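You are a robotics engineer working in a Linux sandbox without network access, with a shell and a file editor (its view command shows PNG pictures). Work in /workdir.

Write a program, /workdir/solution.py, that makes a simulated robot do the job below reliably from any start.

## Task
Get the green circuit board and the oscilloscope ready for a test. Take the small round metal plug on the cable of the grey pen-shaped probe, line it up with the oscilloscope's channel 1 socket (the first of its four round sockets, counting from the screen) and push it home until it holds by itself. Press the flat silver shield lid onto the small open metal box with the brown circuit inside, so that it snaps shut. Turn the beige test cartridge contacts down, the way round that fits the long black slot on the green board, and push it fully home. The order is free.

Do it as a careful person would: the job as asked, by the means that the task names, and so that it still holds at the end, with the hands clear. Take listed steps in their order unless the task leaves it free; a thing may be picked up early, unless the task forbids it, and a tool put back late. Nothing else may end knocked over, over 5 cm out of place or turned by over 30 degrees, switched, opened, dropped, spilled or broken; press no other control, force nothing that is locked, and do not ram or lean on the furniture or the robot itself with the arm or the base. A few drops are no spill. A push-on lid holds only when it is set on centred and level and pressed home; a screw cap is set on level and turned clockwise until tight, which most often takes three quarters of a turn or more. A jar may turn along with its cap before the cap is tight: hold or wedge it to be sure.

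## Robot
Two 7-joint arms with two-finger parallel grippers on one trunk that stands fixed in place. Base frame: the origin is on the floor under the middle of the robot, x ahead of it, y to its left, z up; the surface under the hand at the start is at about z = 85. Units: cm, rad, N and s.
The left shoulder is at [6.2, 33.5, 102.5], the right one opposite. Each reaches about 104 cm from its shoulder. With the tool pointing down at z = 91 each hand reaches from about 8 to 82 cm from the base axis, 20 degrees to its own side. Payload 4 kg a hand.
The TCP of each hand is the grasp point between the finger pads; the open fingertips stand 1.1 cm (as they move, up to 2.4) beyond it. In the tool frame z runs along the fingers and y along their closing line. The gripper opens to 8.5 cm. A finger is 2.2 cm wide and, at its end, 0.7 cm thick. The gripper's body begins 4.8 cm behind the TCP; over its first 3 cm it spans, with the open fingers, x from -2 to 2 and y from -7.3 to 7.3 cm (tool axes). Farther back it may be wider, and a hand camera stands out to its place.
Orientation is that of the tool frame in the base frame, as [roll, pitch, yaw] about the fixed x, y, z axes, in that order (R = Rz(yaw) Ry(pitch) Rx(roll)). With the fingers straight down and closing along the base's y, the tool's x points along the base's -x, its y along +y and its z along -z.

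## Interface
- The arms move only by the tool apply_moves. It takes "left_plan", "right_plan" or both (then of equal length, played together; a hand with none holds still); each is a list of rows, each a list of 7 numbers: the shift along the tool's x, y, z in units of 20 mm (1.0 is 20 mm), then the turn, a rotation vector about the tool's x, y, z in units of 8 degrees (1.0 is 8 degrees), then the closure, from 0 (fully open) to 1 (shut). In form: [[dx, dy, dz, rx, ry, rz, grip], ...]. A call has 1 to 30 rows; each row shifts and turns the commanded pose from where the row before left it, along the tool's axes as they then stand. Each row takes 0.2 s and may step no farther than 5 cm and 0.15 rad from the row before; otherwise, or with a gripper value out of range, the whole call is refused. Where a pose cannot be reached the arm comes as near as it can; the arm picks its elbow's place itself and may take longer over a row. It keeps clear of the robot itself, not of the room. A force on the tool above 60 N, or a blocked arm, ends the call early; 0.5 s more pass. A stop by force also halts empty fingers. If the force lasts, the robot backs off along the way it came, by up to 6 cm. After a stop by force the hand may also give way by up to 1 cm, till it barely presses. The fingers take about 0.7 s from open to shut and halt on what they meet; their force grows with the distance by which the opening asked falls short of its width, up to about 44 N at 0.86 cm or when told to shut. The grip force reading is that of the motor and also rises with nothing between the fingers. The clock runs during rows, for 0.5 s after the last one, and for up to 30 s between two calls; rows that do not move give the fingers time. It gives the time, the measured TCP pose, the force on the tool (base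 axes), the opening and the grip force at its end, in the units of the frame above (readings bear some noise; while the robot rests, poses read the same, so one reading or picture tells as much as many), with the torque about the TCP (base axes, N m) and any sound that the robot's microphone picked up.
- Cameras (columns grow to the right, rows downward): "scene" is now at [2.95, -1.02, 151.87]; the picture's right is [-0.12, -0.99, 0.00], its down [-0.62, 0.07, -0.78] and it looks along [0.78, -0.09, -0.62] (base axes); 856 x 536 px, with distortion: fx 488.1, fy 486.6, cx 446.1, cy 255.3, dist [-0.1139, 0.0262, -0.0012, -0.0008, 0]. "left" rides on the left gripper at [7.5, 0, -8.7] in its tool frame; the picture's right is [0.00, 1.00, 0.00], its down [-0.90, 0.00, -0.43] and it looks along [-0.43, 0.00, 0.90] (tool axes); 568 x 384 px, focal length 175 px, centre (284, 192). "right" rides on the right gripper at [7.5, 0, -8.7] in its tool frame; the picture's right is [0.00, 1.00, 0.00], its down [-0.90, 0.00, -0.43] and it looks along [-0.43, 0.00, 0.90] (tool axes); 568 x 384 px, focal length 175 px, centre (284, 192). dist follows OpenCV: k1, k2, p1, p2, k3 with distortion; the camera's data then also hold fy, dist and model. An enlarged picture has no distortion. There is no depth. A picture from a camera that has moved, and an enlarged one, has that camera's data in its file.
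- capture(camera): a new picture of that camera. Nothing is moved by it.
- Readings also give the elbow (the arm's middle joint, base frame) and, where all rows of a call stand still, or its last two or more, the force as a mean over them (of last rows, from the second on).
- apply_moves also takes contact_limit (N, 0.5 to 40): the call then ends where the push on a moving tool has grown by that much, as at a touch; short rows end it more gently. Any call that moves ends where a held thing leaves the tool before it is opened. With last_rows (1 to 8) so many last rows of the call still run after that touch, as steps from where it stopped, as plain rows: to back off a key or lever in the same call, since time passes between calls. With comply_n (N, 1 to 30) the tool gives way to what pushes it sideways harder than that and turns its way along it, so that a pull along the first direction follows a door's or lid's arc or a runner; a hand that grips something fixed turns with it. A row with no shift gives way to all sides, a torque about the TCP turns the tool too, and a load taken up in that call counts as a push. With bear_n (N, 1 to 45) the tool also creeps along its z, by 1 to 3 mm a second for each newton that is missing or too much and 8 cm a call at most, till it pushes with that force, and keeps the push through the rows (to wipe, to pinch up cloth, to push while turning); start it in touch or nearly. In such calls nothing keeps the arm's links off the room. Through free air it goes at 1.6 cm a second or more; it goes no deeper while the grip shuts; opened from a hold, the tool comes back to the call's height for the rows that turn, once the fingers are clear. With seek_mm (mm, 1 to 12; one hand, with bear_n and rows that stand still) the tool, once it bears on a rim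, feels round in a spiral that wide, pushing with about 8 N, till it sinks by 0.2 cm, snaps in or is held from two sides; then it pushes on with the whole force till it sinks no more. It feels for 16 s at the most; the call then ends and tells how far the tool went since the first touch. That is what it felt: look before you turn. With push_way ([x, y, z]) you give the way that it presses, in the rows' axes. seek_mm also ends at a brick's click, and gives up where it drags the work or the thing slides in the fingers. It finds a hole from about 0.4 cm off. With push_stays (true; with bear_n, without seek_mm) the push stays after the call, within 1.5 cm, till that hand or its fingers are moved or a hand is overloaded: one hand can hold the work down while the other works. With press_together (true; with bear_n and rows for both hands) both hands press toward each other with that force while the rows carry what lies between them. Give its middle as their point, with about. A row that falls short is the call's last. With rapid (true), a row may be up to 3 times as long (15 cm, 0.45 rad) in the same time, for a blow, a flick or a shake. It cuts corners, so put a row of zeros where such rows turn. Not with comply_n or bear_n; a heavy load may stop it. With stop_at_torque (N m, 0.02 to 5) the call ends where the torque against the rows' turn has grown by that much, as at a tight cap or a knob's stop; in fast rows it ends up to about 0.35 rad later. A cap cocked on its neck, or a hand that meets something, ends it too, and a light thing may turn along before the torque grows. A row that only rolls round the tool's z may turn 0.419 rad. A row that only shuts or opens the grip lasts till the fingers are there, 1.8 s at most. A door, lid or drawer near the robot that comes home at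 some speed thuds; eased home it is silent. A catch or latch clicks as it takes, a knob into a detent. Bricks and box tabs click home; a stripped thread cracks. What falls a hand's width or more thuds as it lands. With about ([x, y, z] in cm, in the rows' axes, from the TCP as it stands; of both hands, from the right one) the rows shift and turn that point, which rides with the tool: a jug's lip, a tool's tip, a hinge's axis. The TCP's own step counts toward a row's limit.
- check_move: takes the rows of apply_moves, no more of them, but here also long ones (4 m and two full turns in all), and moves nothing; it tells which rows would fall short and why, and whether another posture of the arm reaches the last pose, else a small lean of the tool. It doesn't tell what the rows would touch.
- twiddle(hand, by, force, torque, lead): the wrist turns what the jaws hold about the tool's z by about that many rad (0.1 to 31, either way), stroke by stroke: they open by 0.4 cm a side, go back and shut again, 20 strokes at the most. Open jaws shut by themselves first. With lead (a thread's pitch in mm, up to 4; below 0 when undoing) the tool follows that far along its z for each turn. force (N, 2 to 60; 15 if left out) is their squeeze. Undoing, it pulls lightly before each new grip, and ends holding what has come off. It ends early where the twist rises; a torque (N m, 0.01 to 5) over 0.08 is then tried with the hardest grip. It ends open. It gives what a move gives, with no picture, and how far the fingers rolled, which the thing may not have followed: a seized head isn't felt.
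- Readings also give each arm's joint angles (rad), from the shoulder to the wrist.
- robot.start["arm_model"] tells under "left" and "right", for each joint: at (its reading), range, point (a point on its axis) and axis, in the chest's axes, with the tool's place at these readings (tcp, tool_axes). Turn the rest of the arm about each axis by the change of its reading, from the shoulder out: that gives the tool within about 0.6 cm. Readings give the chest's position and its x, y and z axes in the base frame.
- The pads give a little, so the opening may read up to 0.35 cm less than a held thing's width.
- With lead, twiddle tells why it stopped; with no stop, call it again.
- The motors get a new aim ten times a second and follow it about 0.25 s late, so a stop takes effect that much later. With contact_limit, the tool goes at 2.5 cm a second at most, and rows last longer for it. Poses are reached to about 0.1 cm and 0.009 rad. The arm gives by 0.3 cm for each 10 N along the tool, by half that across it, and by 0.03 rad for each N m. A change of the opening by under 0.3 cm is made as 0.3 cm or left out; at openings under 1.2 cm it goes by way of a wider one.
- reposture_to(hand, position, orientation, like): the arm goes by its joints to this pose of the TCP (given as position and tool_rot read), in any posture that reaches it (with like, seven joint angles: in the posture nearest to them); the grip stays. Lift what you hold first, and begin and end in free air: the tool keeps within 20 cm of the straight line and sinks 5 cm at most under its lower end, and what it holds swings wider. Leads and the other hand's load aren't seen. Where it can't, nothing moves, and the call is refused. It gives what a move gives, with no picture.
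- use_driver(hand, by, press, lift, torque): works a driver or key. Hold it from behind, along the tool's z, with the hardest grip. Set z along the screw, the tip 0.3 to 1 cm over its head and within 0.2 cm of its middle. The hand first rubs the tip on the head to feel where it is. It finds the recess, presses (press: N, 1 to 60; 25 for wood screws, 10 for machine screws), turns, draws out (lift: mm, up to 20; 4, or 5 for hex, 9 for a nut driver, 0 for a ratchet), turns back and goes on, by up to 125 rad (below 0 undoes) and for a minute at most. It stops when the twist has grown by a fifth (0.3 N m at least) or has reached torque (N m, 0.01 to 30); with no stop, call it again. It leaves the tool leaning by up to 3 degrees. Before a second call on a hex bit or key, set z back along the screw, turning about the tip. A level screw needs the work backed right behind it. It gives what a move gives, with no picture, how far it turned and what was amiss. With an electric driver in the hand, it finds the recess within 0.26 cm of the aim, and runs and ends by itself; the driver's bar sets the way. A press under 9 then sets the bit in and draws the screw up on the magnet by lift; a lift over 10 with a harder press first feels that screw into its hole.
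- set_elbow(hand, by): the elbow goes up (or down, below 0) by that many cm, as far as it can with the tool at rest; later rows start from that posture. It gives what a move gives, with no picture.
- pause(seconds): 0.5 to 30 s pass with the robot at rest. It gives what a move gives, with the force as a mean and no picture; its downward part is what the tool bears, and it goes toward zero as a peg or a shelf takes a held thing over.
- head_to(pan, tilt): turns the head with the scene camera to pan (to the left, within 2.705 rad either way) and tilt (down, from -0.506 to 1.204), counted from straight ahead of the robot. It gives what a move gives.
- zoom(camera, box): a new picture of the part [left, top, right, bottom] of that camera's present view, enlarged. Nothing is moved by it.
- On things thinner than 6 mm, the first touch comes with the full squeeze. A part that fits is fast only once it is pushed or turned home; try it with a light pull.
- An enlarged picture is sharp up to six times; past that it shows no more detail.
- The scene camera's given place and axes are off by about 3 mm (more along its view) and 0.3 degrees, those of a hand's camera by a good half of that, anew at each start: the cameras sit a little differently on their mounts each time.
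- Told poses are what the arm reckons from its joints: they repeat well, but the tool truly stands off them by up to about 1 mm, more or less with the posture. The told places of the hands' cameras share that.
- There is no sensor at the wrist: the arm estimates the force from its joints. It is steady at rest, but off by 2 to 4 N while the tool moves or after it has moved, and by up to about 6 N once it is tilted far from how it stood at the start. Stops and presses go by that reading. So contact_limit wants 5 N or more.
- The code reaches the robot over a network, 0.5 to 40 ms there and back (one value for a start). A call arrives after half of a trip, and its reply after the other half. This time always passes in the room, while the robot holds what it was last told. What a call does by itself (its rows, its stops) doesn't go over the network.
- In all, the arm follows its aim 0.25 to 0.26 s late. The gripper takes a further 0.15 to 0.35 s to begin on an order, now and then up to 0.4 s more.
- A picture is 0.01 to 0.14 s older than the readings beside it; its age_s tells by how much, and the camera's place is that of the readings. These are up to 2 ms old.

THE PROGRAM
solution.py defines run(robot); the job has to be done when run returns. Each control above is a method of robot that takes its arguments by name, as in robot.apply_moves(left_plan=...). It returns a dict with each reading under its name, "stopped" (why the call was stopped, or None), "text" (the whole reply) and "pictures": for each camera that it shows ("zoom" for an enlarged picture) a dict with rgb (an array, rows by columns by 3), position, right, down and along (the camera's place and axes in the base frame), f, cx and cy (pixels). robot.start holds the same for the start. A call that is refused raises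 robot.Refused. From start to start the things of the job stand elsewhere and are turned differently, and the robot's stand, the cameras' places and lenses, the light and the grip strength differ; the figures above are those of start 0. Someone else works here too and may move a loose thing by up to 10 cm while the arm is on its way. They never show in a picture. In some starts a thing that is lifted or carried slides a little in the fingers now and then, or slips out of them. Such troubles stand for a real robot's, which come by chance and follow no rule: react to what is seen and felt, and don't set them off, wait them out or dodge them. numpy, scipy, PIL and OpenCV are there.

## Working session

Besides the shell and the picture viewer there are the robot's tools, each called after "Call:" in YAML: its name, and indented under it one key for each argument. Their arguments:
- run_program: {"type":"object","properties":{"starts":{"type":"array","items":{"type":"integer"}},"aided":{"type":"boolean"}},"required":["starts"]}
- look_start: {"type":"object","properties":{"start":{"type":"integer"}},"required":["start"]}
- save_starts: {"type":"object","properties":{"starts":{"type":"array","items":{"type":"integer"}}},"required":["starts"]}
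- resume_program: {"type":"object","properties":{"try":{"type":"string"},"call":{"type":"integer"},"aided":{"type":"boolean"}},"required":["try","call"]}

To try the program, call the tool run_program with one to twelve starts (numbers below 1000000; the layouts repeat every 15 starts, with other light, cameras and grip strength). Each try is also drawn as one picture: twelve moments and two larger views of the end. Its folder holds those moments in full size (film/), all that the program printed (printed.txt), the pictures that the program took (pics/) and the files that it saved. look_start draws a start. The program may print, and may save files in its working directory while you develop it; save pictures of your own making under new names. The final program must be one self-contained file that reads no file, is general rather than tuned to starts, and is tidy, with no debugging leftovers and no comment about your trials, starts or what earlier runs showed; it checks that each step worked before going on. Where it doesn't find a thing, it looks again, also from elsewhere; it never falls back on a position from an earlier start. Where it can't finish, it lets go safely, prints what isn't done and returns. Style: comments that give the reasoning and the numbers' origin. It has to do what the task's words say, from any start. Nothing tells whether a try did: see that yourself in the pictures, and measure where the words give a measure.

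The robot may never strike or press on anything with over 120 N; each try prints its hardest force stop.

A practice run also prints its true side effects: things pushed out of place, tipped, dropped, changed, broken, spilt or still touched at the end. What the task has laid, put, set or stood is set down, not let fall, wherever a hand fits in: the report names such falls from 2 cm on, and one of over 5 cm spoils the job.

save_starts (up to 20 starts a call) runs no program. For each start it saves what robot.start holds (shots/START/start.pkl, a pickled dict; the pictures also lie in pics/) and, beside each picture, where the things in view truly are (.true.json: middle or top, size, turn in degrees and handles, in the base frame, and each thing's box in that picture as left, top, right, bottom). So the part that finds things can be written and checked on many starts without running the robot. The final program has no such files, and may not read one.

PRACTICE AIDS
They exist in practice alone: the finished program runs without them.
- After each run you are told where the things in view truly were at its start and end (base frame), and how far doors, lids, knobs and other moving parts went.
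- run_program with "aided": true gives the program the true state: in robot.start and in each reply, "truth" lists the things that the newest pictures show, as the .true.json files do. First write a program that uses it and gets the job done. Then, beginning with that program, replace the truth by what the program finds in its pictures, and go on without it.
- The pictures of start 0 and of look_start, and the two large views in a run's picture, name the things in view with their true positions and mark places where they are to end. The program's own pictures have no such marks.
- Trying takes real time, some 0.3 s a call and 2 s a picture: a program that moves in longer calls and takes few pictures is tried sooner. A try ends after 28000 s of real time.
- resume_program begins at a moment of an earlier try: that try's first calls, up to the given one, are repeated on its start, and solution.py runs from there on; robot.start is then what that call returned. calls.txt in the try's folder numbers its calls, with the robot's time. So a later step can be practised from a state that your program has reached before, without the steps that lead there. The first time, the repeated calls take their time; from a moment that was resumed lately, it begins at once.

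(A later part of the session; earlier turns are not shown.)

```bash
cd /workdir && cat dev/mk.sh && wc -l dev/*.py && cat dev/p1_core.py
```

```text
#!/bin/sh
cd /workdir
if [ "$1" = final ]; then cat dev/p0_head.py dev/p1_core.py dev/p2_vision.py dev/p3_job.py > solution.py
else cat dev/p1_core.py dev/p2_vision.py dev/p3_job.py dev/dbg.py $@ > solution.py; fi
python3 -c "import ast;ast.parse(open('solution.py').read())" && wc -l solution.py
   174 dev/base.py
    43 dev/c1.py
    59 dev/cal.py
    97 dev/dbg.py
    19 dev/e1.py
    25 dev/e10.py
    23 dev/e11.py
    18 dev/e12.py
    21 dev/e13.py
    37 dev/e2.py
    37 dev/e3.py
    35 dev/e4.py
    37 dev/e5.py
    20 dev/e6.py
    19 dev/e7.py
    12 dev/e8.py
    16 dev/e9.py
    15 dev/f1.py
    30 dev/f10.py
     4 dev/f11.py
    19 dev/f2.py
    31 dev/f3.py
    22 dev/f4.py
    16 dev/f5.py
    19 dev/f6.py
    15 dev/f7.py
    14 dev/f8.py
    11 dev/f9.py
    28 dev/k1.py
    64 dev/lab.py
    29 dev/m0.py
    61 dev/m1.py
    13 dev/mont.py
   257 dev/p1_core.py
   295 dev/p2_vision.py
   414 dev/p3_job.py
   408 dev/p3_job_v1.py
    14 dev/sv.py
     8 dev/t.py
    11 dev/vm.py
    35 dev/x1.py
  2525 total
import itertools
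import re

import cv2
import numpy as np
from scipy.ndimage import gaussian_filter1d, map_coordinates
from scipy.optimize import least_squares
from scipy.spatial.transform import Rotation

# ---------------------------------------------------------------------------
# Geometry. A pose is a 4 x 4 matrix; lengths are in cm, angles in degrees.
# ---------------------------------------------------------------------------

X, Y, Z = np.eye(3)
TABLE = 85.0   # the bench top, from the robot's description
MAT = 85.2     # the top of the cutting mat that lies on it
inv = np.linalg.inv
norm = np.linalg.norm


def shift(*by):
    pose = np.eye(4)
    pose[:3, 3] = np.hstack(by)
    return pose


def turn(vector):
    pose = np.eye(4)
    pose[:3, :3] = cv2.Rodrigues(np.radians(np.asarray(vector, float)))[0]
    return pose


def axes(x, z):
    pose = np.eye(4)
    pose[:3, :3] = np.c_[x, np.cross(z, x), z]
    return pose


def place(pose):
    return pose[:3, 3].copy()


def carried(pose, points):
    return np.asarray(points, float) @ pose[:3, :3].T + pose[:3, 3]


def turn_between(a, b):
    """The rotation vector from pose a to pose b, in the axes of a."""
    return np.degrees(Rotation.from_matrix(a[:3, :3].T @ b[:3, :3]).as_rotvec())


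def heading(vector):
    return np.degrees(np.arctan2(vector[1], vector[0]))


def wrapped(angle):
    return (angle + 180) % 360 - 180


def tool(yaw=0.0, tilt=0.0):
    """Fingers down, the camera on the side `yaw`, then leaning toward that side."""
    return turn(yaw * Z) @ axes(X, -Z) @ turn(tilt * Y)


# ---------------------------------------------------------------------------
# Pictures
# ---------------------------------------------------------------------------

class View:
    """An undistorted picture with the pose of its camera (right, down, along)."""

    def __init__(self, picture, pose=None):
        if pose is None:
            pose = shift(picture["position"])
            pose[:3, :3] = np.c_[picture["right"], picture["down"], picture["along"]]
        self.pose = pose
        self.rgb = np.asarray(picture["rgb"], np.float32)
        self.hsv = cv2.cvtColor(cv2.GaussianBlur(self.rgb, (0, 0), 0.7) / 255, cv2.COLOR_RGB2HSV).clip(0, (360, 1, 1))
        self.f = picture["f"]
        self.centre = np.array([picture["cx"], picture["cy"]], float)

    def depth(self, points):
        return (points - self.pose[:3, 3]) @ self.pose[:3, 2]

    def pixels(self, points):
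        """Array indices (column, row); the camera counts from the pixels' corners."""
        local = (points - self.pose[:3, 3]) @ self.pose[:3, :3]
        return self.centre - 0.5 + self.f * local[..., :2] / np.maximum(local[..., 2:], 0.1)

    def holds(self, pixels, margin=0):
        size = np.array(self.rgb.shape[1::-1])
        return ((pixels >= margin) & (pixels <= size - 1 - margin)).all(-1)


# ---------------------------------------------------------------------------
# The robot
# ---------------------------------------------------------------------------

OPEN = 8.53                          # the opening that the open gripper reads
HAND_PICTURE = np.array([568, 384])  # the hand cameras, from the description
HAND_FOCAL = 175.0
HAND_CAMERA = shift(7.5, 0, -8.7) @ turn(-25.51 * Y) @ axes(Y, Z)
WRIST = 30.95                        # from the TCP back to the wrist's joint (arm model)
ARM = 73.4                           # from the shoulder to that joint, stretched


def fingertips(opening):
    """How far the tips stand beyond the TCP: they swing on 5.7 cm links."""
    return 1.15 + 5.26 * (np.sqrt(1 - (0.659 - (OPEN - opening) / 11.43) ** 2) - 0.752)


class Hand:
    """One arm. Rows count from the commanded pose, which `aim` keeps track of."""

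    def __init__(self, rig, name, side):
        self.rig, self.name, self.side = rig, name, side
        self.shoulder = np.array([6.2, 33.5 * side, 102.5])
        self.camera = HAND_CAMERA
        self.aim = self.pose
        self.closure = 0.0
        self.load = None   # the part that it holds,
        self.grip = None   # that part's pose in the tool's frame,
        self.width = None  # its width between the pads
        self.taken = None  # and the tool's pose when it took it

    def reading(self, what):
        return self.rig.readings[f"{self.name}_{what}"]

    @property
    def pose(self):
        pose = shift(self.reading("position"))
        pose[:3, :3] = Rotation.from_euler("xyz", self.reading("tool_rot")).as_matrix()
        return pose

    @property
    def force(self):
        return np.array(self.reading("wrist_force"))

    def swing_and_yaw(self, pose):
        """Split an orientation into a lean from straight down and a yaw.

        The last joint is mid-range when the camera faces away from the shoulder
        and ends short of half a turn either way, so the yaw counts from there.
        """
        axis = np.cross(-Z, pose[:3, 2])
        swing = axis / max(norm(axis), 1e-9) * np.degrees(np.arctan2(norm(axis), -pose[2, 2]))
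        outward = heading(place(pose) - self.shoulder)
        twist = wrapped(heading((turn(-swing) @ pose)[:3, 0]) - outward)
        return swing, outward + twist, twist

    def stretch(self, pose):
        return norm(carried(pose, -WRIST * Z) - self.shoulder)

    def strain(self, pose):
        """Under 1 where the arm has the pose well in reach, and less in the middle."""
        return max(abs(self.stretch(pose) - 50) / (ARM - 0.5 - 50), abs(self.swing_and_yaw(pose)[2]) / 175)

    def rows_to(self, goal, step):
        """Rows along a straight line that never wind the wrist past its end."""
        start, end = (np.hstack([*self.swing_and_yaw(pose)[:2], place(pose)])
                      for pose in (self.aim, goal))

        def path(count):
            mixes = np.linspace(start, end, count + 1)
            return [shift(mix[4:]) @ turn(mix[:3]) @ tool(mix[3]) for mix in mixes]

        trial = path(10)
        angle = 10 * max(norm(turn_between(a, b)) for a, b in zip(trial, trial[1:]))
        # 7.5 degrees a row keeps under the limit of 0.15 rad.
        poses = path(int(max(norm(end[4:] - start[4:]) / step, angle / 7.5)) + 1)
        return [[*place(inv(a) @ b) / 2, *turn_between(a, b) / 8, self.closure]
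                for a, b in zip(poses, poses[1:])]

    def play(self, rows, **options):
        """Run the rows; tell why they were stopped, or None."""
        for first in range(0, len(rows), 30):
            plan = {f"{self.name}_plan": np.array(rows[first:first + 30], float).tolist()}
            stopped = self.rig.call("apply_moves", **plan, **options)["stopped"]
            if stopped:
                self.aim = self.pose
                return stopped
        return None

    def rest(self, count=1):
        return [[0, 0, 0, 0, 0, 0, self.closure]] * count

    def push_to(self, goal, step=0.2, **options):
        """Command a pose that the tool may not get to, as when it presses."""
        rows = self.rows_to(goal, step) + self.rest()
        self.aim = goal
        return self.play(rows, **options)

    def move(self, goal, step=4.0, **options):
        """Move through free air.

        What is left between the aim and the tool is partly the joints' friction
        (under 1 mm) and partly an error in the tracked aim, so the aim takes over
        most of it, and all of a gap that friction cannot explain.
        """
        stopped = self.push_to(goal, step, **options)
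        gap, twist = place(inv(self.aim) @ self.pose), turn_between(self.aim, self.pose)
        share = 0.6 if norm(gap) < 0.25 else 1.0
        self.aim = self.aim @ shift(share * gap) @ turn(share * twist)
        return stopped

    def open_to(self, opening):
        self.closure = float(np.clip(1 - opening / OPEN, 0, 1))
        self.play(self.rest())

    def look(self, points, margin):
        """An enlarged picture that holds some points, with `margin` cm round them."""
        pose = self.pose @ self.camera
        local = carried(inv(pose), points)
        scale = HAND_FOCAL / np.maximum(local[:, 2:], 1)
        low, high = ((local[:, :2] - margin) * scale).min(0), ((local[:, :2] + margin) * scale).max(0)
        half = HAND_PICTURE / 2 * np.clip(max((high - low) / HAND_PICTURE), 1 / 6, 1)
        centre = np.clip((HAND_PICTURE + low + high) / 2, half, HAND_PICTURE - half)
        return View(self.rig.zoom(self.name, centre, half), pose)

    def look_at(self, outline, pose, margin):
        """An enlarged picture of the edges that show on a part."""
        pieces = np.array(outline(place(inv(pose) @ self.pose @ self.camera)), float)
        return self.look(carried(pose, pieces[:, :3]), margin)


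class Rig:
    """The robot with its latest readings."""

    def __init__(self, robot):
        self.robot = robot
        self.readings = robot.start
        self.snapped = False   # a catch snaps as it takes, and pops as it lets go
        head = robot.start["pictures"]["scene"]
        self.head_place = np.array(head["position"])
        self.head_centre = np.array([head["cx"], head["cy"]])
        self.head_half = np.array(head["rgb"].shape[1::-1]) / 2
        self.head_focal = head["f"]
        self.left, self.right = Hand(self, "left", 1), Hand(self, "right", -1)

    def call(self, control, **arguments):
        self.readings = getattr(self.robot, control)(**arguments)
        for sounds in re.findall(r"heard:(.*)", self.readings["text"]):
            for sound in re.findall(r"snap|click|pop", sounds):
                self.snapped = sound != "pop"
        return self.readings

    def zoom(self, camera, centre, half):
        box = [int(round(value)) for value in (*(centre - half), *(centre + half))]
        return self.robot.zoom(camera=camera, box=box)["pictures"]["zoom"]

    def look(self, point, span):
        """Turn the head to a point; an enlarged picture about `span` cm high."""
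        way = point - self.head_place
        self.call("head_to", pan=float(np.arctan2(way[1], way[0])),
                  tilt=float(min(np.arctan2(-way[2], norm(way[:2])), 1.2)))
        half = self.head_half * np.clip(self.head_focal * span / 2 / norm(way) / self.head_half[1], 1 / 6, 0.85)
        return View(self.zoom("scene", self.head_centre, half))
```

```bash
cd /workdir && cat dev/p2_vision.py
```

```text
# ---------------------------------------------------------------------------
# Measuring: a part's edges are fitted to a picture
# ---------------------------------------------------------------------------
# An edge is a list of short pieces. A piece holds its middle, half its run, the
# side on which its colour mix is higher, that mix of red, green and blue, and
# whether it is a thin bright line instead of a step. ANY takes whatever contrast.

LIGHT, DARK = np.full(3, 1 / 3), np.full(3, -1 / 3)
RED, BLUE, WARM, GREEN, ANY = (1, 0, 0), (0, 0, 1), (1, 0, -1), (-1, 1, 0), (0, 0, 0)


def edge(start, end, higher, mix, thin=False, piece=0.4):
    start, end = np.array(start, float), np.array(end, float)
    count = max(1, round(norm(end - start) / piece))
    half = (end - start) / count / 2
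    return [[*(start + (2 * i + 1) * half), *half, *higher, *mix, thin] for i in range(count)]


def rectangle(centre, size, sign, mix, thin=False, corner=0.2):
    """A level rectangle without its corners; sign 1 where the inside is higher."""
    pieces = []
    for out, along in ((X, Y), (-X, Y), (Y, X), (-Y, X)):
        middle = np.array(centre) + out * np.r_[size, 0] / 2
        run = along * (np.r_[size, 0] / 2 - corner)
        pieces += edge(middle - run, middle + run, -sign * out, mix, thin)
    return pieces


def circle(centre, radius, sign, mix, thin=False, plane=(X, Y), angles=range(0, 360, 45)):
    pieces = []
    for angle in np.radians(angles):
        out = np.cos(angle) * plane[0] + np.sin(angle) * plane[1]
        along = np.cos(angle) * plane[1] - np.sin(angle) * plane[0]
        pieces.append([*(centre + radius * out), *(0.15 * radius * along), *(-sign * out), *mix, thin])
    return pieces


def rod(eye, start, end, radius, sign, mix, facing=(), taper=0.0, piece=0.4):
    """The two outlines of a round rod, or those whose normals lean every way of `facing`."""
    along = (end - start) / norm(end - start)
    toward = np.cross(np.cross(along, eye - start), along)
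    cosine = min(radius / norm(toward), 1)
    toward /= norm(toward)
    pieces = []
    for side in (1, -1):
        out = cosine * toward + side * np.sqrt(1 - cosine ** 2) * np.cross(along, toward)
        if all(out @ way > 0 for way in facing):
            pieces += edge(start + radius * out, end + (radius - taper) * out, -sign * out, mix, piece=piece)
    return pieces


def block(eye, centre, size, radius, sign, mix, runs=(X, Y, Z)):
    """The outline of a block whose edges are rounded, so each is a quarter of a rod."""
    core = np.array(size) / 2 - radius
    pieces = []
    for along in runs:
        first = np.roll(along, 1)
        for facing in itertools.product((first, -first), (np.roll(first, 1), -np.roll(first, 1))):
            middle = centre + sum(facing) * core
            pieces += rod(eye, middle - along * core, middle + along * core, radius, sign, mix, facing)
    return pieces


def trace(view, pose, pieces, reach):
    """Look across each piece, up to `reach` cm, for its edge.

    Gives the pieces' normals in the picture, the places found and their contrast.
    """
    middles = carried(pose, pieces[:, :3])
    at = view.pixels(middles)
    run = view.pixels(carried(pose, pieces[:, :3] + pieces[:, 3:6])) - at
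    higher = view.pixels(carried(pose, pieces[:, :3] + 0.01 * pieces[:, 6:9])) - at
    normal = run[:, ::-1] * [1, -1] / norm(run, axis=1, keepdims=True)
    normal *= np.sign((normal * higher).sum(1, keepdims=True))
    reach = max(reach * view.f / view.depth(middles).mean(), 2.0)
    across = np.arange(-int(2 * reach) - 10, int(2 * reach) + 11) / 2
    grid = (at[:, None, None] + across[:, None, None] * normal[:, None, None]
            + np.linspace(-1, 1, 9)[:, None] * run[:, None, None])
    colours = np.stack([map_coordinates(view.rgb[..., c], grid.T[::-1], order=1, mode="nearest").T.mean(2)
                        for c in range(3)], -1)
    slope = 2 * gaussian_filter1d(colours, 2.0, axis=1, order=1)
    crest = -5 * gaussian_filter1d(colours, 2.5, axis=1, order=2)
    mix = pieces[:, None, 9:12]
    answer = (np.where(pieces[:, 12, None, None] > 0, crest, slope) * mix).sum(2)
    answer = np.where(mix.any(2), answer, norm(slope, axis=2) / 1.7)
    peaks = (answer >= np.roll(answer, 1, 1)) & (answer > np.roll(answer, -1, 1)) & (abs(across) <= reach)
    best = np.where(peaks, answer * (1 - 0.6 * (across / reach) ** 2), -1).argmax(1).clip(1, len(across) - 2)
    rows = np.arange(len(pieces))
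    before, top, after = (answer[rows, best + i] for i in (-1, 0, 1))
    offset = across[best] + 0.25 * (before - after) / np.minimum(before - 2 * top + after, -1e-6)
    found = peaks[rows, best] & (top > 1.5) & view.holds(at, 5)   # 1.5 grey levels a pixel tops the grain
    return normal[found], (at + offset[:, None] * normal)[found], found


def fit(view, outline, guess, slack, reach=0.3, frame=None):
    """The pose that lays a part's edges on the picture's, and the share that match.

    `outline` gives the edges that show from a place in the part's own frame.
    `slack` tells how far the guess may be off along and about each of its own
    axes, or those of `frame`.
    """
    frame = guess if frame is None else frame
    local = inv(frame) @ guess

    def moved(change):
        return frame @ shift(change[:3]) @ turn(change[3:]) @ local

    def misses(change):
        points = carried(moved(change), pieces[found, :3])
        return ((view.pixels(points) - seen) * normal).sum(1) * view.depth(points) / view.f

    def costs(change):
        # Wrong edges count ever less the farther off they are.
        errors = misses(change) / (reach / 2.5)
        return np.r_[errors / np.sqrt(1 + errors ** 2), 0.3 * change / slack]

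    change = np.zeros(6)
    for reach in np.geomspace(reach, 0.04, 5):
        pieces = np.array(outline(carried(inv(moved(change)), place(view.pose))), float)
        normal, seen, found = trace(view, moved(change), pieces, reach)
        change = least_squares(costs, change, x_scale=[1, 1, 1, 20, 20, 20], method="lm").x
    return moved(change), np.sum(abs(misses(change)) < 0.03) / len(pieces)


# The parts' edges. All sizes were measured from close pictures of the parts.

def finger_edges(eye):
    """The open pads against the bench, in the tool's frame."""
    pieces = []
    for side in (Y, -Y):
        face = side * OPEN / 2
        pieces += edge(face + (-1.11, 0, -2.4), face + (-1.11, 0, 0.4), -X, RED)
        pieces += edge(face + (-0.6, 0, 1.14), face + (0.6, 0, 1.14), Z, RED, piece=0.2)
        for corner, out, mix in (((1.0, 0, 0.92), Z, WARM), ((-1.11, 0, -2.59), -Z, RED)):
            pieces += edge(face + corner + 0.05 * side, face + corner + 0.45 * side, out, mix, piece=0.1)
    return pieces


def lid_edges(eye):
    """From the middle of the top face, x along the length; two holes tell its ends apart."""
    return (rectangle((0, 0, 0), (7.36, 5.62), 1, RED)
            + circle((1.19, -1.8, 0), 0.2, -1, RED) + circle((0, 1.8, 0), 0.2, -1, RED))


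def box_edges(eye):
    """From the middle of the bright rim, x toward the lime connector."""
    return rectangle((0, 0, 0), (7.11, 5.37), 1, LIGHT, thin=True)


def cartridge_edges(eye):
    """From the middle of the body, x away from the contacts, z out of the label."""
    pieces = block(eye, (0, 0, 0), (5.8, 7.2, 1.4), 0.22, 1, ANY)
    if eye[2] > 3:   # the label's face shows
        pieces += rectangle((0.81, 0, 0.7), (1.38, 5.18), -1, LIGHT)
        pieces += rectangle((-1.5, 0, 0.7), (2.0, 6.0), 1, BLUE)
    return pieces


def slot_edges(eye):
    """From the middle of the mouth, y along it, x away from the gold edge."""
    pieces = block(eye, (0, 0, -0.745), (0.88, 4.45, 1.49), 0.02, -1, GREEN, runs=[Y])
    for end in (Y, -Y):   # the ears with their brass eyelets
        pieces += circle(2.678 * end - 0.65 * Z, 0.166, 1, RED, thin=True)
        pieces += edge(2.99 * end + (-0.3, 0, -0.65), 2.99 * end + (0.3, 0, -0.65), end, GREEN, piece=0.2)
    return pieces


def socket_edges(eye):
    """From the mouth of socket 1, x into the panel: insulators, tubes and coloured rings."""
    pieces = []
    for mouth in np.arange(4)[:, None] * (0, -3.4, 0.046):
        pieces += circle(mouth, 0.23, 1, LIGHT, plane=(Y, Z))
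        pieces += rod(eye, mouth + 0.1 * X, mouth + 0.9 * X, 0.483, 1, ANY)
        pieces += circle(mouth + 1.55 * X, 0.854, 1, ANY, plane=(Y, Z), angles=range(0, 181, 20))
    return pieces


def plug_edges(eye):
    """From the middle of the dark body, x toward the metal barrel with its groove.

    The pads hide the body's sides. The sleeve's taper tells how far off the plug is.
    """
    return (rod(eye, 1.5 * X, 2.9 * X, 0.71, 1, ANY)
            + circle(2.97 * X, 0.71, 1, ANY, plane=(Y, Z), angles=range(30, 151, 15))
            + circle(1.656 * X, 0.71, 1, DARK, thin=True, plane=(Y, Z), angles=range(45, 136, 15))
            + edge((1.345, -0.6, 0.7), (1.345, 0.6, 0.7), X, LIGHT)
            + rod(eye, -1.7 * X, -2.5 * X, 0.348, 1, DARK, taper=0.125, piece=0.2))


# ---------------------------------------------------------------------------
# Finding: a part's coloured patches are searched for in the bench's plane
# ---------------------------------------------------------------------------

def colour(hue=(0, 360), saturation=(0, 1), value=(0, 1), wanted=True):
    """A test on an HSV picture. The ranges leave room for light and colour cast."""
    def test(hsv):
        inside = (hsv[..., 0] - hue[0]) % 360 <= hue[1] - hue[0]
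        for channel, (low, high) in ((1, saturation), (2, value)):
            inside &= (low <= hsv[..., channel]) & (hsv[..., channel] <= high)
        return (inside == wanted).astype(np.float32)
    return test


def border(size, height, test):
    """Four patches just outside a level rectangle."""
    x, y = np.array(size) / 2 + 0.3
    return [(test, (side * x, 0, height), (0.5, size[1])) for side in (1, -1)] + [
        (test, (0, side * y, height), (size[0], 0.5)) for side in (1, -1)]


def search(views, part, centre, reach, step, yaws, passed=()):
    """The best pose of a part that rests on the bench, and its score.

    The score is the geometric mean of how much of each patch has its colour, so
    a thing has to show them all. Places in `passed` are left out.
    """
    radius = int(max(norm(np.abs(at[:2]) + np.array(size) / 2) for _, at, size in part.patches) / step) + 1
    near = step * np.stack(np.mgrid[-radius:radius + 1, -radius:radius + 1], -1)
    counts = (np.array(reach) / step).astype(int) + radius
    cells = np.array(centre)[:2] + step * np.stack(np.mgrid[-counts[0]:counts[0] + 1, -counts[1]:counts[1] + 1], -1)
    maps = []
    for test, at, _ in part.patches:
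        points = np.dstack([cells, np.full(cells.shape[:2], part.height + at[2])])
        shown = count = 0
        for view in views:
            pixels = view.pixels(points).astype(np.float32)
            blur = 0.4 * step * view.f / (view.pose[2, 3] - part.height + 5)
            mask = cv2.GaussianBlur(test(view.hsv), (0, 0), blur)
            shown = shown + view.holds(pixels) * cv2.remap(mask, pixels, None, cv2.INTER_LINEAR)
            count = count + view.holds(pixels)
        maps.append((shown / np.maximum(count, 1)).astype(np.float32))
    cells = cells[radius:-radius, radius:-radius]
    allowed = np.all([norm(cells - spot[:2], axis=2) > 3 for spot in passed], axis=0)
    best = (-1, None)
    for yaw in yaws:
        local = near @ turn(yaw * Z)[:2, :2]
        score = 0
        for shown, (_, at, size) in zip(maps, part.patches):
            patch = np.clip((np.array(size) / 2 - abs(local - at[:2])) / step + 0.5, 0, 1).prod(2)
            share = cv2.matchTemplate(shown, (patch / patch.sum()).astype(np.float32), cv2.TM_CCORR)
            score = score + np.log(np.maximum(share, 0.01)) / len(maps)
        score = np.exp(score) * allowed
        cell = np.unravel_index(score.argmax(), score.shape)
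        if score[cell] > best[0]:
            best = (score[cell], shift(cells[cell], part.height) @ turn(yaw * Z))
    return best[::-1]


def locate(views, part, centre, reach, passed=()):
    """Search coarsely at every heading, then finely; None if nothing looks like the part."""
    pose, _ = search(views, part, centre, reach, 0.3, range(0, 360, 10), passed)
    pose, score = search(views, part, place(pose), (0.8, 0.8), 0.1, heading(pose[:, 0]) + np.arange(-10, 11, 2))
    return pose if score >= part.least else None


class Part:
    def __init__(self, name, edges, height, least, patches):
        self.name, self.edges = name, edges
        self.height = height     # of its frame when it rests on the bench
        self.least = least       # the lowest score of its patches that counts as found
        self.patches = patches   # colour test, middle, size


GREY, NOT_GREY = (colour(saturation=(0, 0.27), value=(0.3, 1), wanted=w) for w in (True, False))
SLATE, NOT_SLATE = (colour(saturation=(0, 0.25), value=(0, 0.45), wanted=w) for w in (True, False))
BROWN, NOT_BROWN = (colour((10, 45), (0.6, 1), (0, 0.6), wanted=w) for w in (True, False))
LACQUER, NOT_LACQUER = (colour((130, 180), (0.25, 1), (0.25, 1), wanted=w) for w in (True, False))
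BENCH = colour((15, 215), (0.3, 1))   # wood or mat
BLACK = colour(value=(0, 0.22))
BEIGE = colour((28, 60), (0.2, 0.47), (0.3, 1))
SCARLET = colour((-15, 12), (0.35, 1), (0.15, 1))
LIME = colour((60, 110), (0.35, 1), (0.15, 1))

LID = Part("lid", lid_edges, 85.6, 0.87, [(GREY, (0, 0, 0), (7.2, 5.5)), *border((7.4, 5.6), 0, NOT_GREY)])
BOX = Part("box", box_edges, 87.39, 0.62, [
    (BROWN, (0, 0, 0), (7.0, 5.2)), (LIME, (2.57, 0.45, -0.5), (0.45, 3.0)),
    (SCARLET, (-0.52, 1.78, -0.7), (0.7, 0.7)), *border((7.2, 5.4), 0, NOT_BROWN)])
CARTRIDGE = Part("cartridge", cartridge_edges, 85.9, 0.7, [
    (BEIGE, (2.2, 0, 0.7), (1.3, 7.0)), (BLACK, (0.8, 0, 0.7), (1.4, 5.2)),
    (GREY, (-1.5, 0, 0.7), (2.0, 6.0)), (colour((35, 170), (0.25, 1)), (-3.7, 0, 0.1), (1.1, 3.3))])
SLOT = Part("slot", slot_edges, 87.17, 0.68, [
    (NOT_LACQUER, (0, 0, -0.3), (0.9, 5.8)), (colour(value=(0, 0.5)), (0, 0, 0), (0.9, 4.4)),
    (SLATE, (-2.1, 0, -1.05), (1.5, 5.0)), (colour((35, 65), (0.25, 0.7), (0.3, 1)), (-5.25, 0, -1.5), (1.1, 7.2)),
    (LACQUER, (-3.8, 0, -1.5), (1.6, 5.0)), (LACQUER, (2.6, 0.5, -1.5), (2.0, 4.0))])
SOCKET = Part("socket", socket_edges, 88.25, 0.48, [
    (colour((12, 35), (0.35, 1), (0.2, 1)), (1.4, 0, 0.6), (0.5, 1.2)), (SCARLET, (1.4, -6.8, 0.7), (0.5, 1.2)),
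    (colour((70, 130), (0.2, 1)), (1.4, -10.2, 0.7), (0.5, 1.2)),
    (BLACK, (1.2, 4, 4.5), (1.0, 6.0)), (GREY, (1.2, -5, 2.2), (0.8, 10.0))])
PLUG = Part("plug", plug_edges, 85.73, 0.86, [
    (SLATE, (0, 0, 0.6), (2.7, 1.4)), (colour(saturation=(0, 0.35), value=(0.3, 1)), (2.2, 0, 0.5), (1.4, 1.3)),
    (colour(value=(0, 0.3)), (-2.0, 0, 0), (1.2, 0.5)), (BENCH, (3.6, 0, 0.5), (0.7, 1.4)),
    *[(BENCH, (x, side * y, z), (length, 0.4))
      for side in (1, -1) for x, y, z, length in ((1.5, 1.2, 0.6, 3.0), (-3.8, 0.55, -0.3, 1.6))]])
```

```bash
cd /workdir && cat dev/p3_job.py
```

```text
# ---------------------------------------------------------------------------
# The job
# ---------------------------------------------------------------------------

CLEAR = 104.0                        # a height of the TCP that clears all things in mid bench
RESTING = (1, 1, 0.3, 0.2, 0.2, 10)  # slack of a part on the bench: it lies level
HELD = (0.5, 0.02, 0.5, 0.06, 3, 0.06)   # and of a held one: it can only slide in the pads' plane
MATCH = 0.62                         # a true fit matches more of the edges than this

LID_SEAT = shift(0, 0, 0.3)                          # the shut lid's top, from the box's rim
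CARD_TIP = shift(-4.3, 0, 0)                         # in the cartridge's frame
UPRIGHT = axes(Z, -X)                                # contacts down; its label says "to the gold edge"
PLUG_TIP = shift(2.97, 0, 0)


def squared(grip):
    """A part's pose in the tool as the jaws force it: centred, and flat against the pads."""
    normal = grip[:3, abs(grip[1, :3]).argmax()]
    rotation = turn(np.degrees(np.cross(normal, Y)) * np.sign(normal[1])) @ shift(-place(grip)) @ grip
    return shift(place(grip) * (1, 0, 1)) @ rotation


class Trouble(Exception):
    """A step did not go as it should."""


class Job:
    def __init__(self, robot):
        self.rig = Rig(robot)
        self.left, self.right = self.rig.left, self.rig.right
        self.places = {}   # the latest pose of each part that has been found
        self.tiles = []    # the head's latest pictures of the bench

    # -- moving ------------------------------------------------------------

    def go(self, hand, goal, step=4.0, **options):
        stopped = hand.move(goal, step, **options)
        if stopped:
            raise Trouble(f"the {hand.name} hand was stopped: {stopped}")
        if norm(place(hand.pose) - place(goal)) > 0.7:
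            raise Trouble(f"the {hand.name} hand cannot reach {place(goal).round()}")

    @staticmethod
    def raised(hand, pose, height=CLEAR):
        """Drawn back along the fingers and up to a height, and in where the arm is too short."""
        way = Z - pose[:3, 2]
        pose = shift(way / way[2] * max(height - pose[2, 3], 0)) @ pose
        inward = (hand.shoulder - place(pose)) * (1, 1, 0)
        return shift(inward / norm(inward) * max(hand.stretch(pose) - ARM + 1.5, 0) * 1.3) @ pose

    def travel(self, hand, goal):
        """Go to a pose; if it is far, over the top of the things between."""
        if norm(place(goal)[:2] - place(hand.aim)[:2]) > 14:
            if hand.aim[2, 3] < CLEAR - 1:
                self.go(hand, self.raised(hand, hand.aim))
            self.go(hand, self.raised(hand, goal))
        self.go(hand, goal, 3.0)

    def park(self, hand):
        """Beside the trunk, out of the head's view and of the other hand's way."""
        goal = shift(28, 55 * hand.side, 115) @ tool(30 * hand.side, 10)
        if norm(place(hand.pose) - place(goal)) > 1:
            self.travel(hand, goal)

    # -- looking -----------------------------------------------------------

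    def calibrate(self, hand):
        """Find where the camera sits on its mount from how it sees its own fingers."""
        slack = (0.3, 0.3, 0.3, 0.01, 0.01, 0.01)
        for x, y in ((38, 35), (34, 25), (36, 45)):   # over the bare front of the bench
            self.go(hand, shift(x, y * hand.side, 112) @ tool(0, 35))
            view = hand.look(carried(hand.pose, -0.5 * Z), 10)
            fingers, _ = fit(view, finger_edges, hand.pose, slack, 0.6)
            fingers, match = fit(view, finger_edges, fingers, slack, 0.3)
            if match > 0.8:
                hand.camera = inv(fingers) @ view.pose
                return

    def survey(self):
        """Picture the whole bench with the head, in six overlapping tiles."""
        for hand in (self.left, self.right):
            self.park(hand)
        ways = [turn(pan * Z) @ turn(tilt * Y) for tilt, side in ((38, 1), (54, -1))
                for pan in (-34 * side, 0, 34 * side)]
        self.tiles = [self.rig.look(self.rig.head_place + 100 * way[:3, 0], 46) for way in ways]

    def whereabouts(self, part, passed=()):
        """Where a part was last seen; the head's pictures tell it to about 1 cm."""
        for again in (False, True):
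            if part not in self.places:
                if again or not self.tiles:
                    self.survey()
                pose = locate(self.tiles, part, (64, 0), (32, 75), passed)
                if pose is not None:
                    self.places[part] = pose
        if part not in self.places:
            raise Trouble(f"the {part.name} is nowhere to be seen")
        return self.places[part]

    def measure(self, hand, part, guess):
        """A resting part's exact pose from a close picture, or None."""
        view = hand.look(carried(guess, part.middle), part.span)
        guesses = [guess, guess @ turn(180 * Z)] if part is LID else [guess]
        pose, match = max((fit(view, part.edges, g, RESTING) for g in guesses), key=lambda f: f[1])
        if match < MATCH or abs(pose[2, 3] - part.height) > 0.6:
            return None
        self.places[part] = shift(place(pose)) @ turn(heading(pose[:, 0]) * Z)
        return self.places[part]

    def inspect(self, hand, part, vantage):
        """Bring a hand to `vantage(pose)` over a part and measure the part from there.

        The part may have been moved meanwhile, so the hand first searches round
        the place and follows; failing that, the head looks over the bench anew.
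        """
        passed = []
        for attempt in range(6):
            guess = self.whereabouts(part, passed)
            self.travel(hand, vantage(guess) @ shift(0, 0.7 * (attempt % 3), -0.7 * (attempt % 3)))
            seen = locate([hand.look(carried(guess, part.middle), 26)], part, place(guess), (11, 11))
            if seen is not None and norm(place(seen) - place(guess)) > 1.8:
                self.places[part] = seen
                continue
            pose = None if seen is None else self.measure(hand, part, seen)
            if pose is not None:
                return pose
            if seen is None or attempt % 2:
                passed = [place(guess)] if attempt % 2 and not passed else []
                del self.places[part]
                self.tiles = []
        raise Trouble(f"the {part.name} cannot be made out")

    def check_grip(self, hand):
        """Measure how the held part lies in the fingers; it may have slid."""
        part, grip = hand.load, squared(hand.grip)
        view = hand.look(carried(hand.pose @ grip, part.middle), part.held_span)
        pose, match = fit(view, part.edges, hand.pose @ grip, HELD, frame=hand.pose)
        if match < MATCH + 0.2:
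            slid = [hand.pose @ shift(x, 0, z) @ turn(pivot * Y) @ grip
                    for x in (-0.4, 0, 0.4) for z in (-0.4, 0, 0.4, 0.8) for pivot in (-7, 0, 7)]
            pose, match = max((fit(view, part.edges, g, HELD, frame=hand.pose) for g in slid), key=lambda f: f[1])
        if match < MATCH - 0.15:
            raise Trouble(f"the {part.name} does not show in the {hand.name} hand")
        hand.grip = inv(hand.pose) @ pose

    # -- taking and letting go ---------------------------------------------

    def seize(self, hand, part, pose, width, opening):
        """Shut the fingers toward `opening`; they must stop at the part's `width`."""
        hand.open_to(opening)
        if abs(hand.reading("opening") - width) > 0.35:   # what the pads may give
            raise Trouble(f"the {hand.name} hand missed the {part.name}")
        hand.load, hand.taken, hand.width = part, hand.pose, width
        hand.grip = squared(inv(hand.pose) @ pose)

    def pick(self, hand, part, grasp, width, gap, opening):
        """Take a part from the bench; `grasp(pose)` gives the tool's pose for it."""
        hand.open_to(width + gap)
        pose = self.inspect(hand, part, lambda pose: grasp(pose) @ shift(-2, 0, -8))
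        self.go(hand, grasp(pose) @ shift(0, 0, -3.5), 2.0)
        pose = self.measure(hand, part, pose)
        if pose is None:
            raise Trouble(f"the {part.name} is no longer under the hand")
        self.go(hand, grasp(pose) @ shift(0, 0, -2), 1.0)
        self.go(hand, grasp(pose), 0.5, contact_limit=8)
        self.seize(hand, part, pose, width, opening)
        self.go(hand, shift(0, 0, 1.5) @ hand.aim, 0.8)

    def release(self, hand, back=5):
        """Open a little wider than the part and draw back along the fingers."""
        hand.open_to(min(hand.reading("opening") + (0.6 if hand.width > 7 else 1.6), OPEN))
        hand.load = None
        hand.move(hand.pose @ shift(0, 0, -back), 1.5)

    def lay_back(self, hand):
        """Set the load down on the bench under the place where it was taken."""
        self.travel(hand, shift(0, 0, 3) @ hand.taken)
        hand.move(shift(*place(hand.aim)[:2], TABLE) @ shift(-place(hand.aim)) @ hand.aim, 0.5, contact_limit=5)
        self.release(hand)

    # -- pushing home ------------------------------------------------------

    def press(self, hand, way, force, unloaded):
        """Push on along `way` up to a force or a snap. The arm gives 0.3 cm for 5 N."""
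        for _ in range(14):
            missing = force + (hand.force - unloaded) @ way
            if self.rig.snapped or missing < 1.5:
                break
            if hand.push_to(shift(way * np.clip(missing / 20, 0.15, 0.4)) @ hand.aim):
                break

    def ease(self, hand):
        """Take the push off, so that the hand does not lurch when it lets go."""
        hand.push_to(hand.pose, 0.4)

    def line_up(self, hand, target, way):
        """Bring the held part to 0.3 cm short of `target`.

        Several short moves one way let the aim make up for the joints' friction.
        """
        self.go(hand, shift(-1.6 * way) @ target @ inv(hand.grip), 1.5)
        self.check_grip(hand)
        for gap in (1.0, 0.6, 0.3):
            self.go(hand, shift(-gap * way) @ target @ inv(hand.grip), 0.3)

    def insert(self, hand, target, way, entered, home, force):
        """Push the held part in; at `target` its tip is level with the mouth.

        Under a light push it is `entered` cm in unless it sits on the rim, and
        `home` cm in when it has snapped.
        """
        def depth():
            return (place(hand.pose @ hand.grip) - place(target)) @ way

        self.line_up(hand, target, way)
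        unloaded, start = hand.force, hand.aim
        self.rig.snapped = False
        self.press(hand, way, 11, unloaded)
        if depth() < entered and not self.rig.snapped:
            self.ease(hand)
            hand.play(hand.rest(2), bear_n=12, seek_mm=3, push_way=(hand.pose[:3, :3].T @ way).tolist())
            hand.aim = hand.pose
        if depth() >= entered:
            self.press(hand, way, force, unloaded)
        if self.rig.snapped and depth() > home - 0.35:
            return self.ease(hand)
        hand.move(shift(-1.2 * way) @ start, 0.4)
        raise Trouble(f"the {hand.load.name} did not go home")

    # -- the lid -----------------------------------------------------------

    def lid_grasp(self, lid, turned):
        """Fingers down over two opposite edges, their tips 1 mm above the mat."""
        width = 7.36 if turned % 180 else 5.62
        return lid @ shift(0, 0, fingertips(width) - 0.3) @ tool(turned)

    def shut_lid(self):
        hand = self.left
        if hand.load is None:
            # 0.75 cm short of its width the jaws give about 27 N, which the thin lid bears.
            self.pick(hand, LID, lambda pose: min((self.lid_grasp(pose, t) for t in (90, -90)), key=hand.strain),
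                      7.36, 1.1, 6.6)
            self.go(hand, shift(0, 0, 2.5) @ hand.aim, 1.5)
            self.check_grip(hand)

        def seat(box):
            return min((box @ LID_SEAT @ turn(t * Z) for t in (0, 180)),
                       key=lambda pose: hand.strain(pose @ inv(hand.grip)))

        # Drawn back 6 cm, the lid leaves the camera a free view straight down into the box.
        box = self.inspect(hand, BOX, lambda box: shift(0, 0, 2.5) @ seat(box) @ inv(hand.grip) @ shift(-7, 0, 0))
        self.line_up(hand, shift(0, 0, 0.15) @ seat(box), -Z)
        unloaded, start = hand.force, hand.aim
        self.rig.snapped = False
        self.press(hand, -Z, 36, unloaded)
        if not self.rig.snapped:
            hand.move(shift(0, 0, 1.5) @ start, 0.4)
            raise Trouble("the lid did not snap shut")
        self.ease(hand)
        self.release(hand)

    # -- the cartridge -----------------------------------------------------

    def cartridge_grasp(self, cartridge):
        """By its two narrow sides, leaning back 33 degrees: for reach, and to leave its top free."""
        return cartridge @ shift(-0.4, 0, 1.37) @ tool(0, 33)

    def top_grasp(self, slot):
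        """The right hand's pose on the cartridge: by its faces, from the top.

        Of the two ways round and the leans along the slot, it takes the most
        upright one that reaches the slot.
        """
        seated = slot @ UPRIGHT @ inv(CARD_TIP)
        grasps = [shift(2.25, 0, 0) @ axes(side * Y, -X) @ turn(lean * Y)
                  for lean in range(5, 36, 3) for side in (1, -1)]
        return min(grasps, key=lambda grasp: max(self.right.strain(seated @ grasp), 0.93))

    def hand_over(self):
        """Pass the cartridge from the left hand to the right, over the bare front of the bench."""
        left, right = self.left, self.right
        grasp = self.top_grasp(self.whereabouts(SLOT))
        if grasp[1, 0] > 0:
            meeting = shift(40, 4, 93) @ turn(-90 * Z) @ turn(-30 * Y) @ turn(-10 * X)
        else:
            meeting = shift(46, 0, 100) @ turn(-60 * Z) @ turn(-45 * Y) @ turn(-60 * X)
        right.open_to(3.5)
        self.travel(right, meeting @ shift(8, 0, 0) @ grasp)
        self.go(left, shift(0, 8, 0) @ meeting @ inv(left.grip))
        self.check_grip(left)
        self.go(left, meeting @ inv(left.grip), 2.0)
        self.check_grip(left)
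        cartridge = left.pose @ left.grip
        self.go(right, cartridge @ shift(4.5, 0, 0) @ grasp, 1.5)
        self.go(right, cartridge @ grasp, 0.5, contact_limit=8)
        self.seize(right, CARTRIDGE, cartridge, 1.4, 0)
        self.release(left)
        self.check_grip(right)
        self.park(left)

    def seat_cartridge(self):
        left, right = self.left, self.right
        if right.load is None:
            if left.load is None:
                # Opened no wider than this, the fingers stay clear of the power supply beside it.
                self.pick(left, CARTRIDGE, self.cartridge_grasp, 7.2, 0.65, 0)
                self.go(left, shift(-4, -2, 4.5) @ left.aim, 2.0)
                self.check_grip(left)
            self.hand_over()

        def mouth(slot):
            return slot @ UPRIGHT @ inv(CARD_TIP)

        def vantage(slot):
            # Drawn back along the slot, the cartridge leaves the camera a free view of it.
            over = mouth(slot) @ inv(right.grip)
            back = -7.5 * np.sign(over[:3, 0] @ slot[:3, 1]) * slot[:3, 1]
            return shift(back + 2.5 * Z) @ over

        slot = self.inspect(right, SLOT, vantage)
        self.insert(right, mouth(slot), -Z, 0.17, 0.86, 30)
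        self.release(right)

    # -- the plug ----------------------------------------------------------

    def plug_grasp(self, plug, lean):
        """By the dark body, from behind, the fingers' lower corners just off the bench."""
        tips = shift(0.8, 0, 1.1 * np.sin(np.radians(lean)) - 0.6)
        return plug @ tips @ tool(0, lean) @ shift(0, 0, -fingertips(1.48))

    def hold_scope(self, socket):
        """Press on the oscilloscope's top: it slides at 11 N, and the plug needs 20."""
        hand = self.left
        tops = [socket @ shift(4.3, 2.8, 14.4) @ tool(-25, lean) @ shift(0, 0, -fingertips(0))
                for lean in range(40, 66, 2)]
        top = min(tops, key=lambda pose: max(hand.strain(pose), 0.93))
        hand.open_to(0)
        self.travel(hand, shift(-8, 4, 6) @ top)
        self.go(hand, shift(0, 0, 2.5) @ top, 2.0)
        if not hand.move(shift(0, 0, -1.5) @ top, 0.4, contact_limit=6):
            raise Trouble("the left hand did not meet the oscilloscope's top")
        way = hand.pose[:3, :3].T @ (-Z - 0.1 * socket[:3, 0])
        hand.play(hand.rest(4), bear_n=30, push_way=way.tolist(), push_stays=True)

    def connect_plug(self):
        hand = self.right
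        socket = self.whereabouts(SOCKET)
        if hand.load is None:
            # The least lean that reaches the socket keeps the hand highest over the board.
            pushed = socket @ shift(3.5, 0, 0) @ inv(PLUG_TIP)
            lean = min(range(40, 66), key=lambda t: max(hand.strain(self.plug_grasp(pushed, t)), 1))
            self.pick(hand, PLUG, lambda pose: self.plug_grasp(pose, lean), 1.48, 1.7, 0)
            self.check_grip(hand)
            # The cable has to pass in front of the soldering iron that stands between.
            self.go(hand, shift(56, place(hand.aim)[1] + 6, 101) @ tool(0, lean))
            self.go(hand, shift(55, place(socket)[1] - 26, 101) @ tool(0, lean))
            self.go(hand, shift(68, place(socket)[1] - 3, 101) @ tool(0, lean))

        def mouth(socket):
            return socket @ inv(PLUG_TIP)

        socket = self.inspect(hand, SOCKET, lambda socket: mouth(socket) @ shift(-5, 0, 5) @ inv(hand.grip))
        self.hold_scope(socket)
        self.go(hand, mouth(socket) @ shift(-3, 0, 2) @ inv(hand.grip), 1.5)
        socket = self.measure(hand, SOCKET, socket)
        if socket is None:
            raise Trouble("the socket is no longer in front of the plug")
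        self.insert(hand, mouth(socket), socket[:3, 0], 0.35, 1.25, 30)
        self.release(hand, 3)
        self.go(hand, shift(-2, 0, 6) @ hand.aim, 2.0)
        self.left.move(shift(0, 0, 3) @ self.left.pose, 0.8)

    # -- the whole ---------------------------------------------------------

    def recover(self):
        """After trouble: see what the hands still hold, and get the empty ones clear."""
        for hand in (self.left, self.right):
            hand.aim = hand.pose
            if hand.load and abs(hand.reading("opening") - hand.width) > 0.35:
                self.places.pop(hand.load, None)
                self.tiles = []
                hand.load = None
            if hand.load is None and hand.pose[2, 3] < CLEAR + 2:
                hand.open_to(min(hand.reading("opening") + 0.6, OPEN))
                hand.move(shift(0, 0, 3) @ self.raised(hand, hand.pose), 1.5)

    def attempt(self, step):
        for _ in range(4):
            try:
                step()
                return True
            except Trouble as trouble:
                print(f"Trouble: {trouble}.")
                self.recover()
        for hand in (self.left, self.right):
            if hand.load:
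                self.lay_back(hand)
        return False


def run(robot):
    job = Job(robot)
    for hand in (job.left, job.right):
        job.calibrate(hand)
        job.park(hand)
    # The plug comes last, so that its cable never lies in the way.
    steps = {"shutting the lid": job.shut_lid, "seating the cartridge": job.seat_cartridge,
             "connecting the plug": job.connect_plug}
    undone = [name for name, step in steps.items() if not job.attempt(step)]
    for hand in (job.left, job.right):
        hand.move(shift(-8, 0, 2) @ job.raised(hand, hand.aim))
    print("Not done: " + ", ".join(undone) + "." if undone else "All three steps are done.")
```

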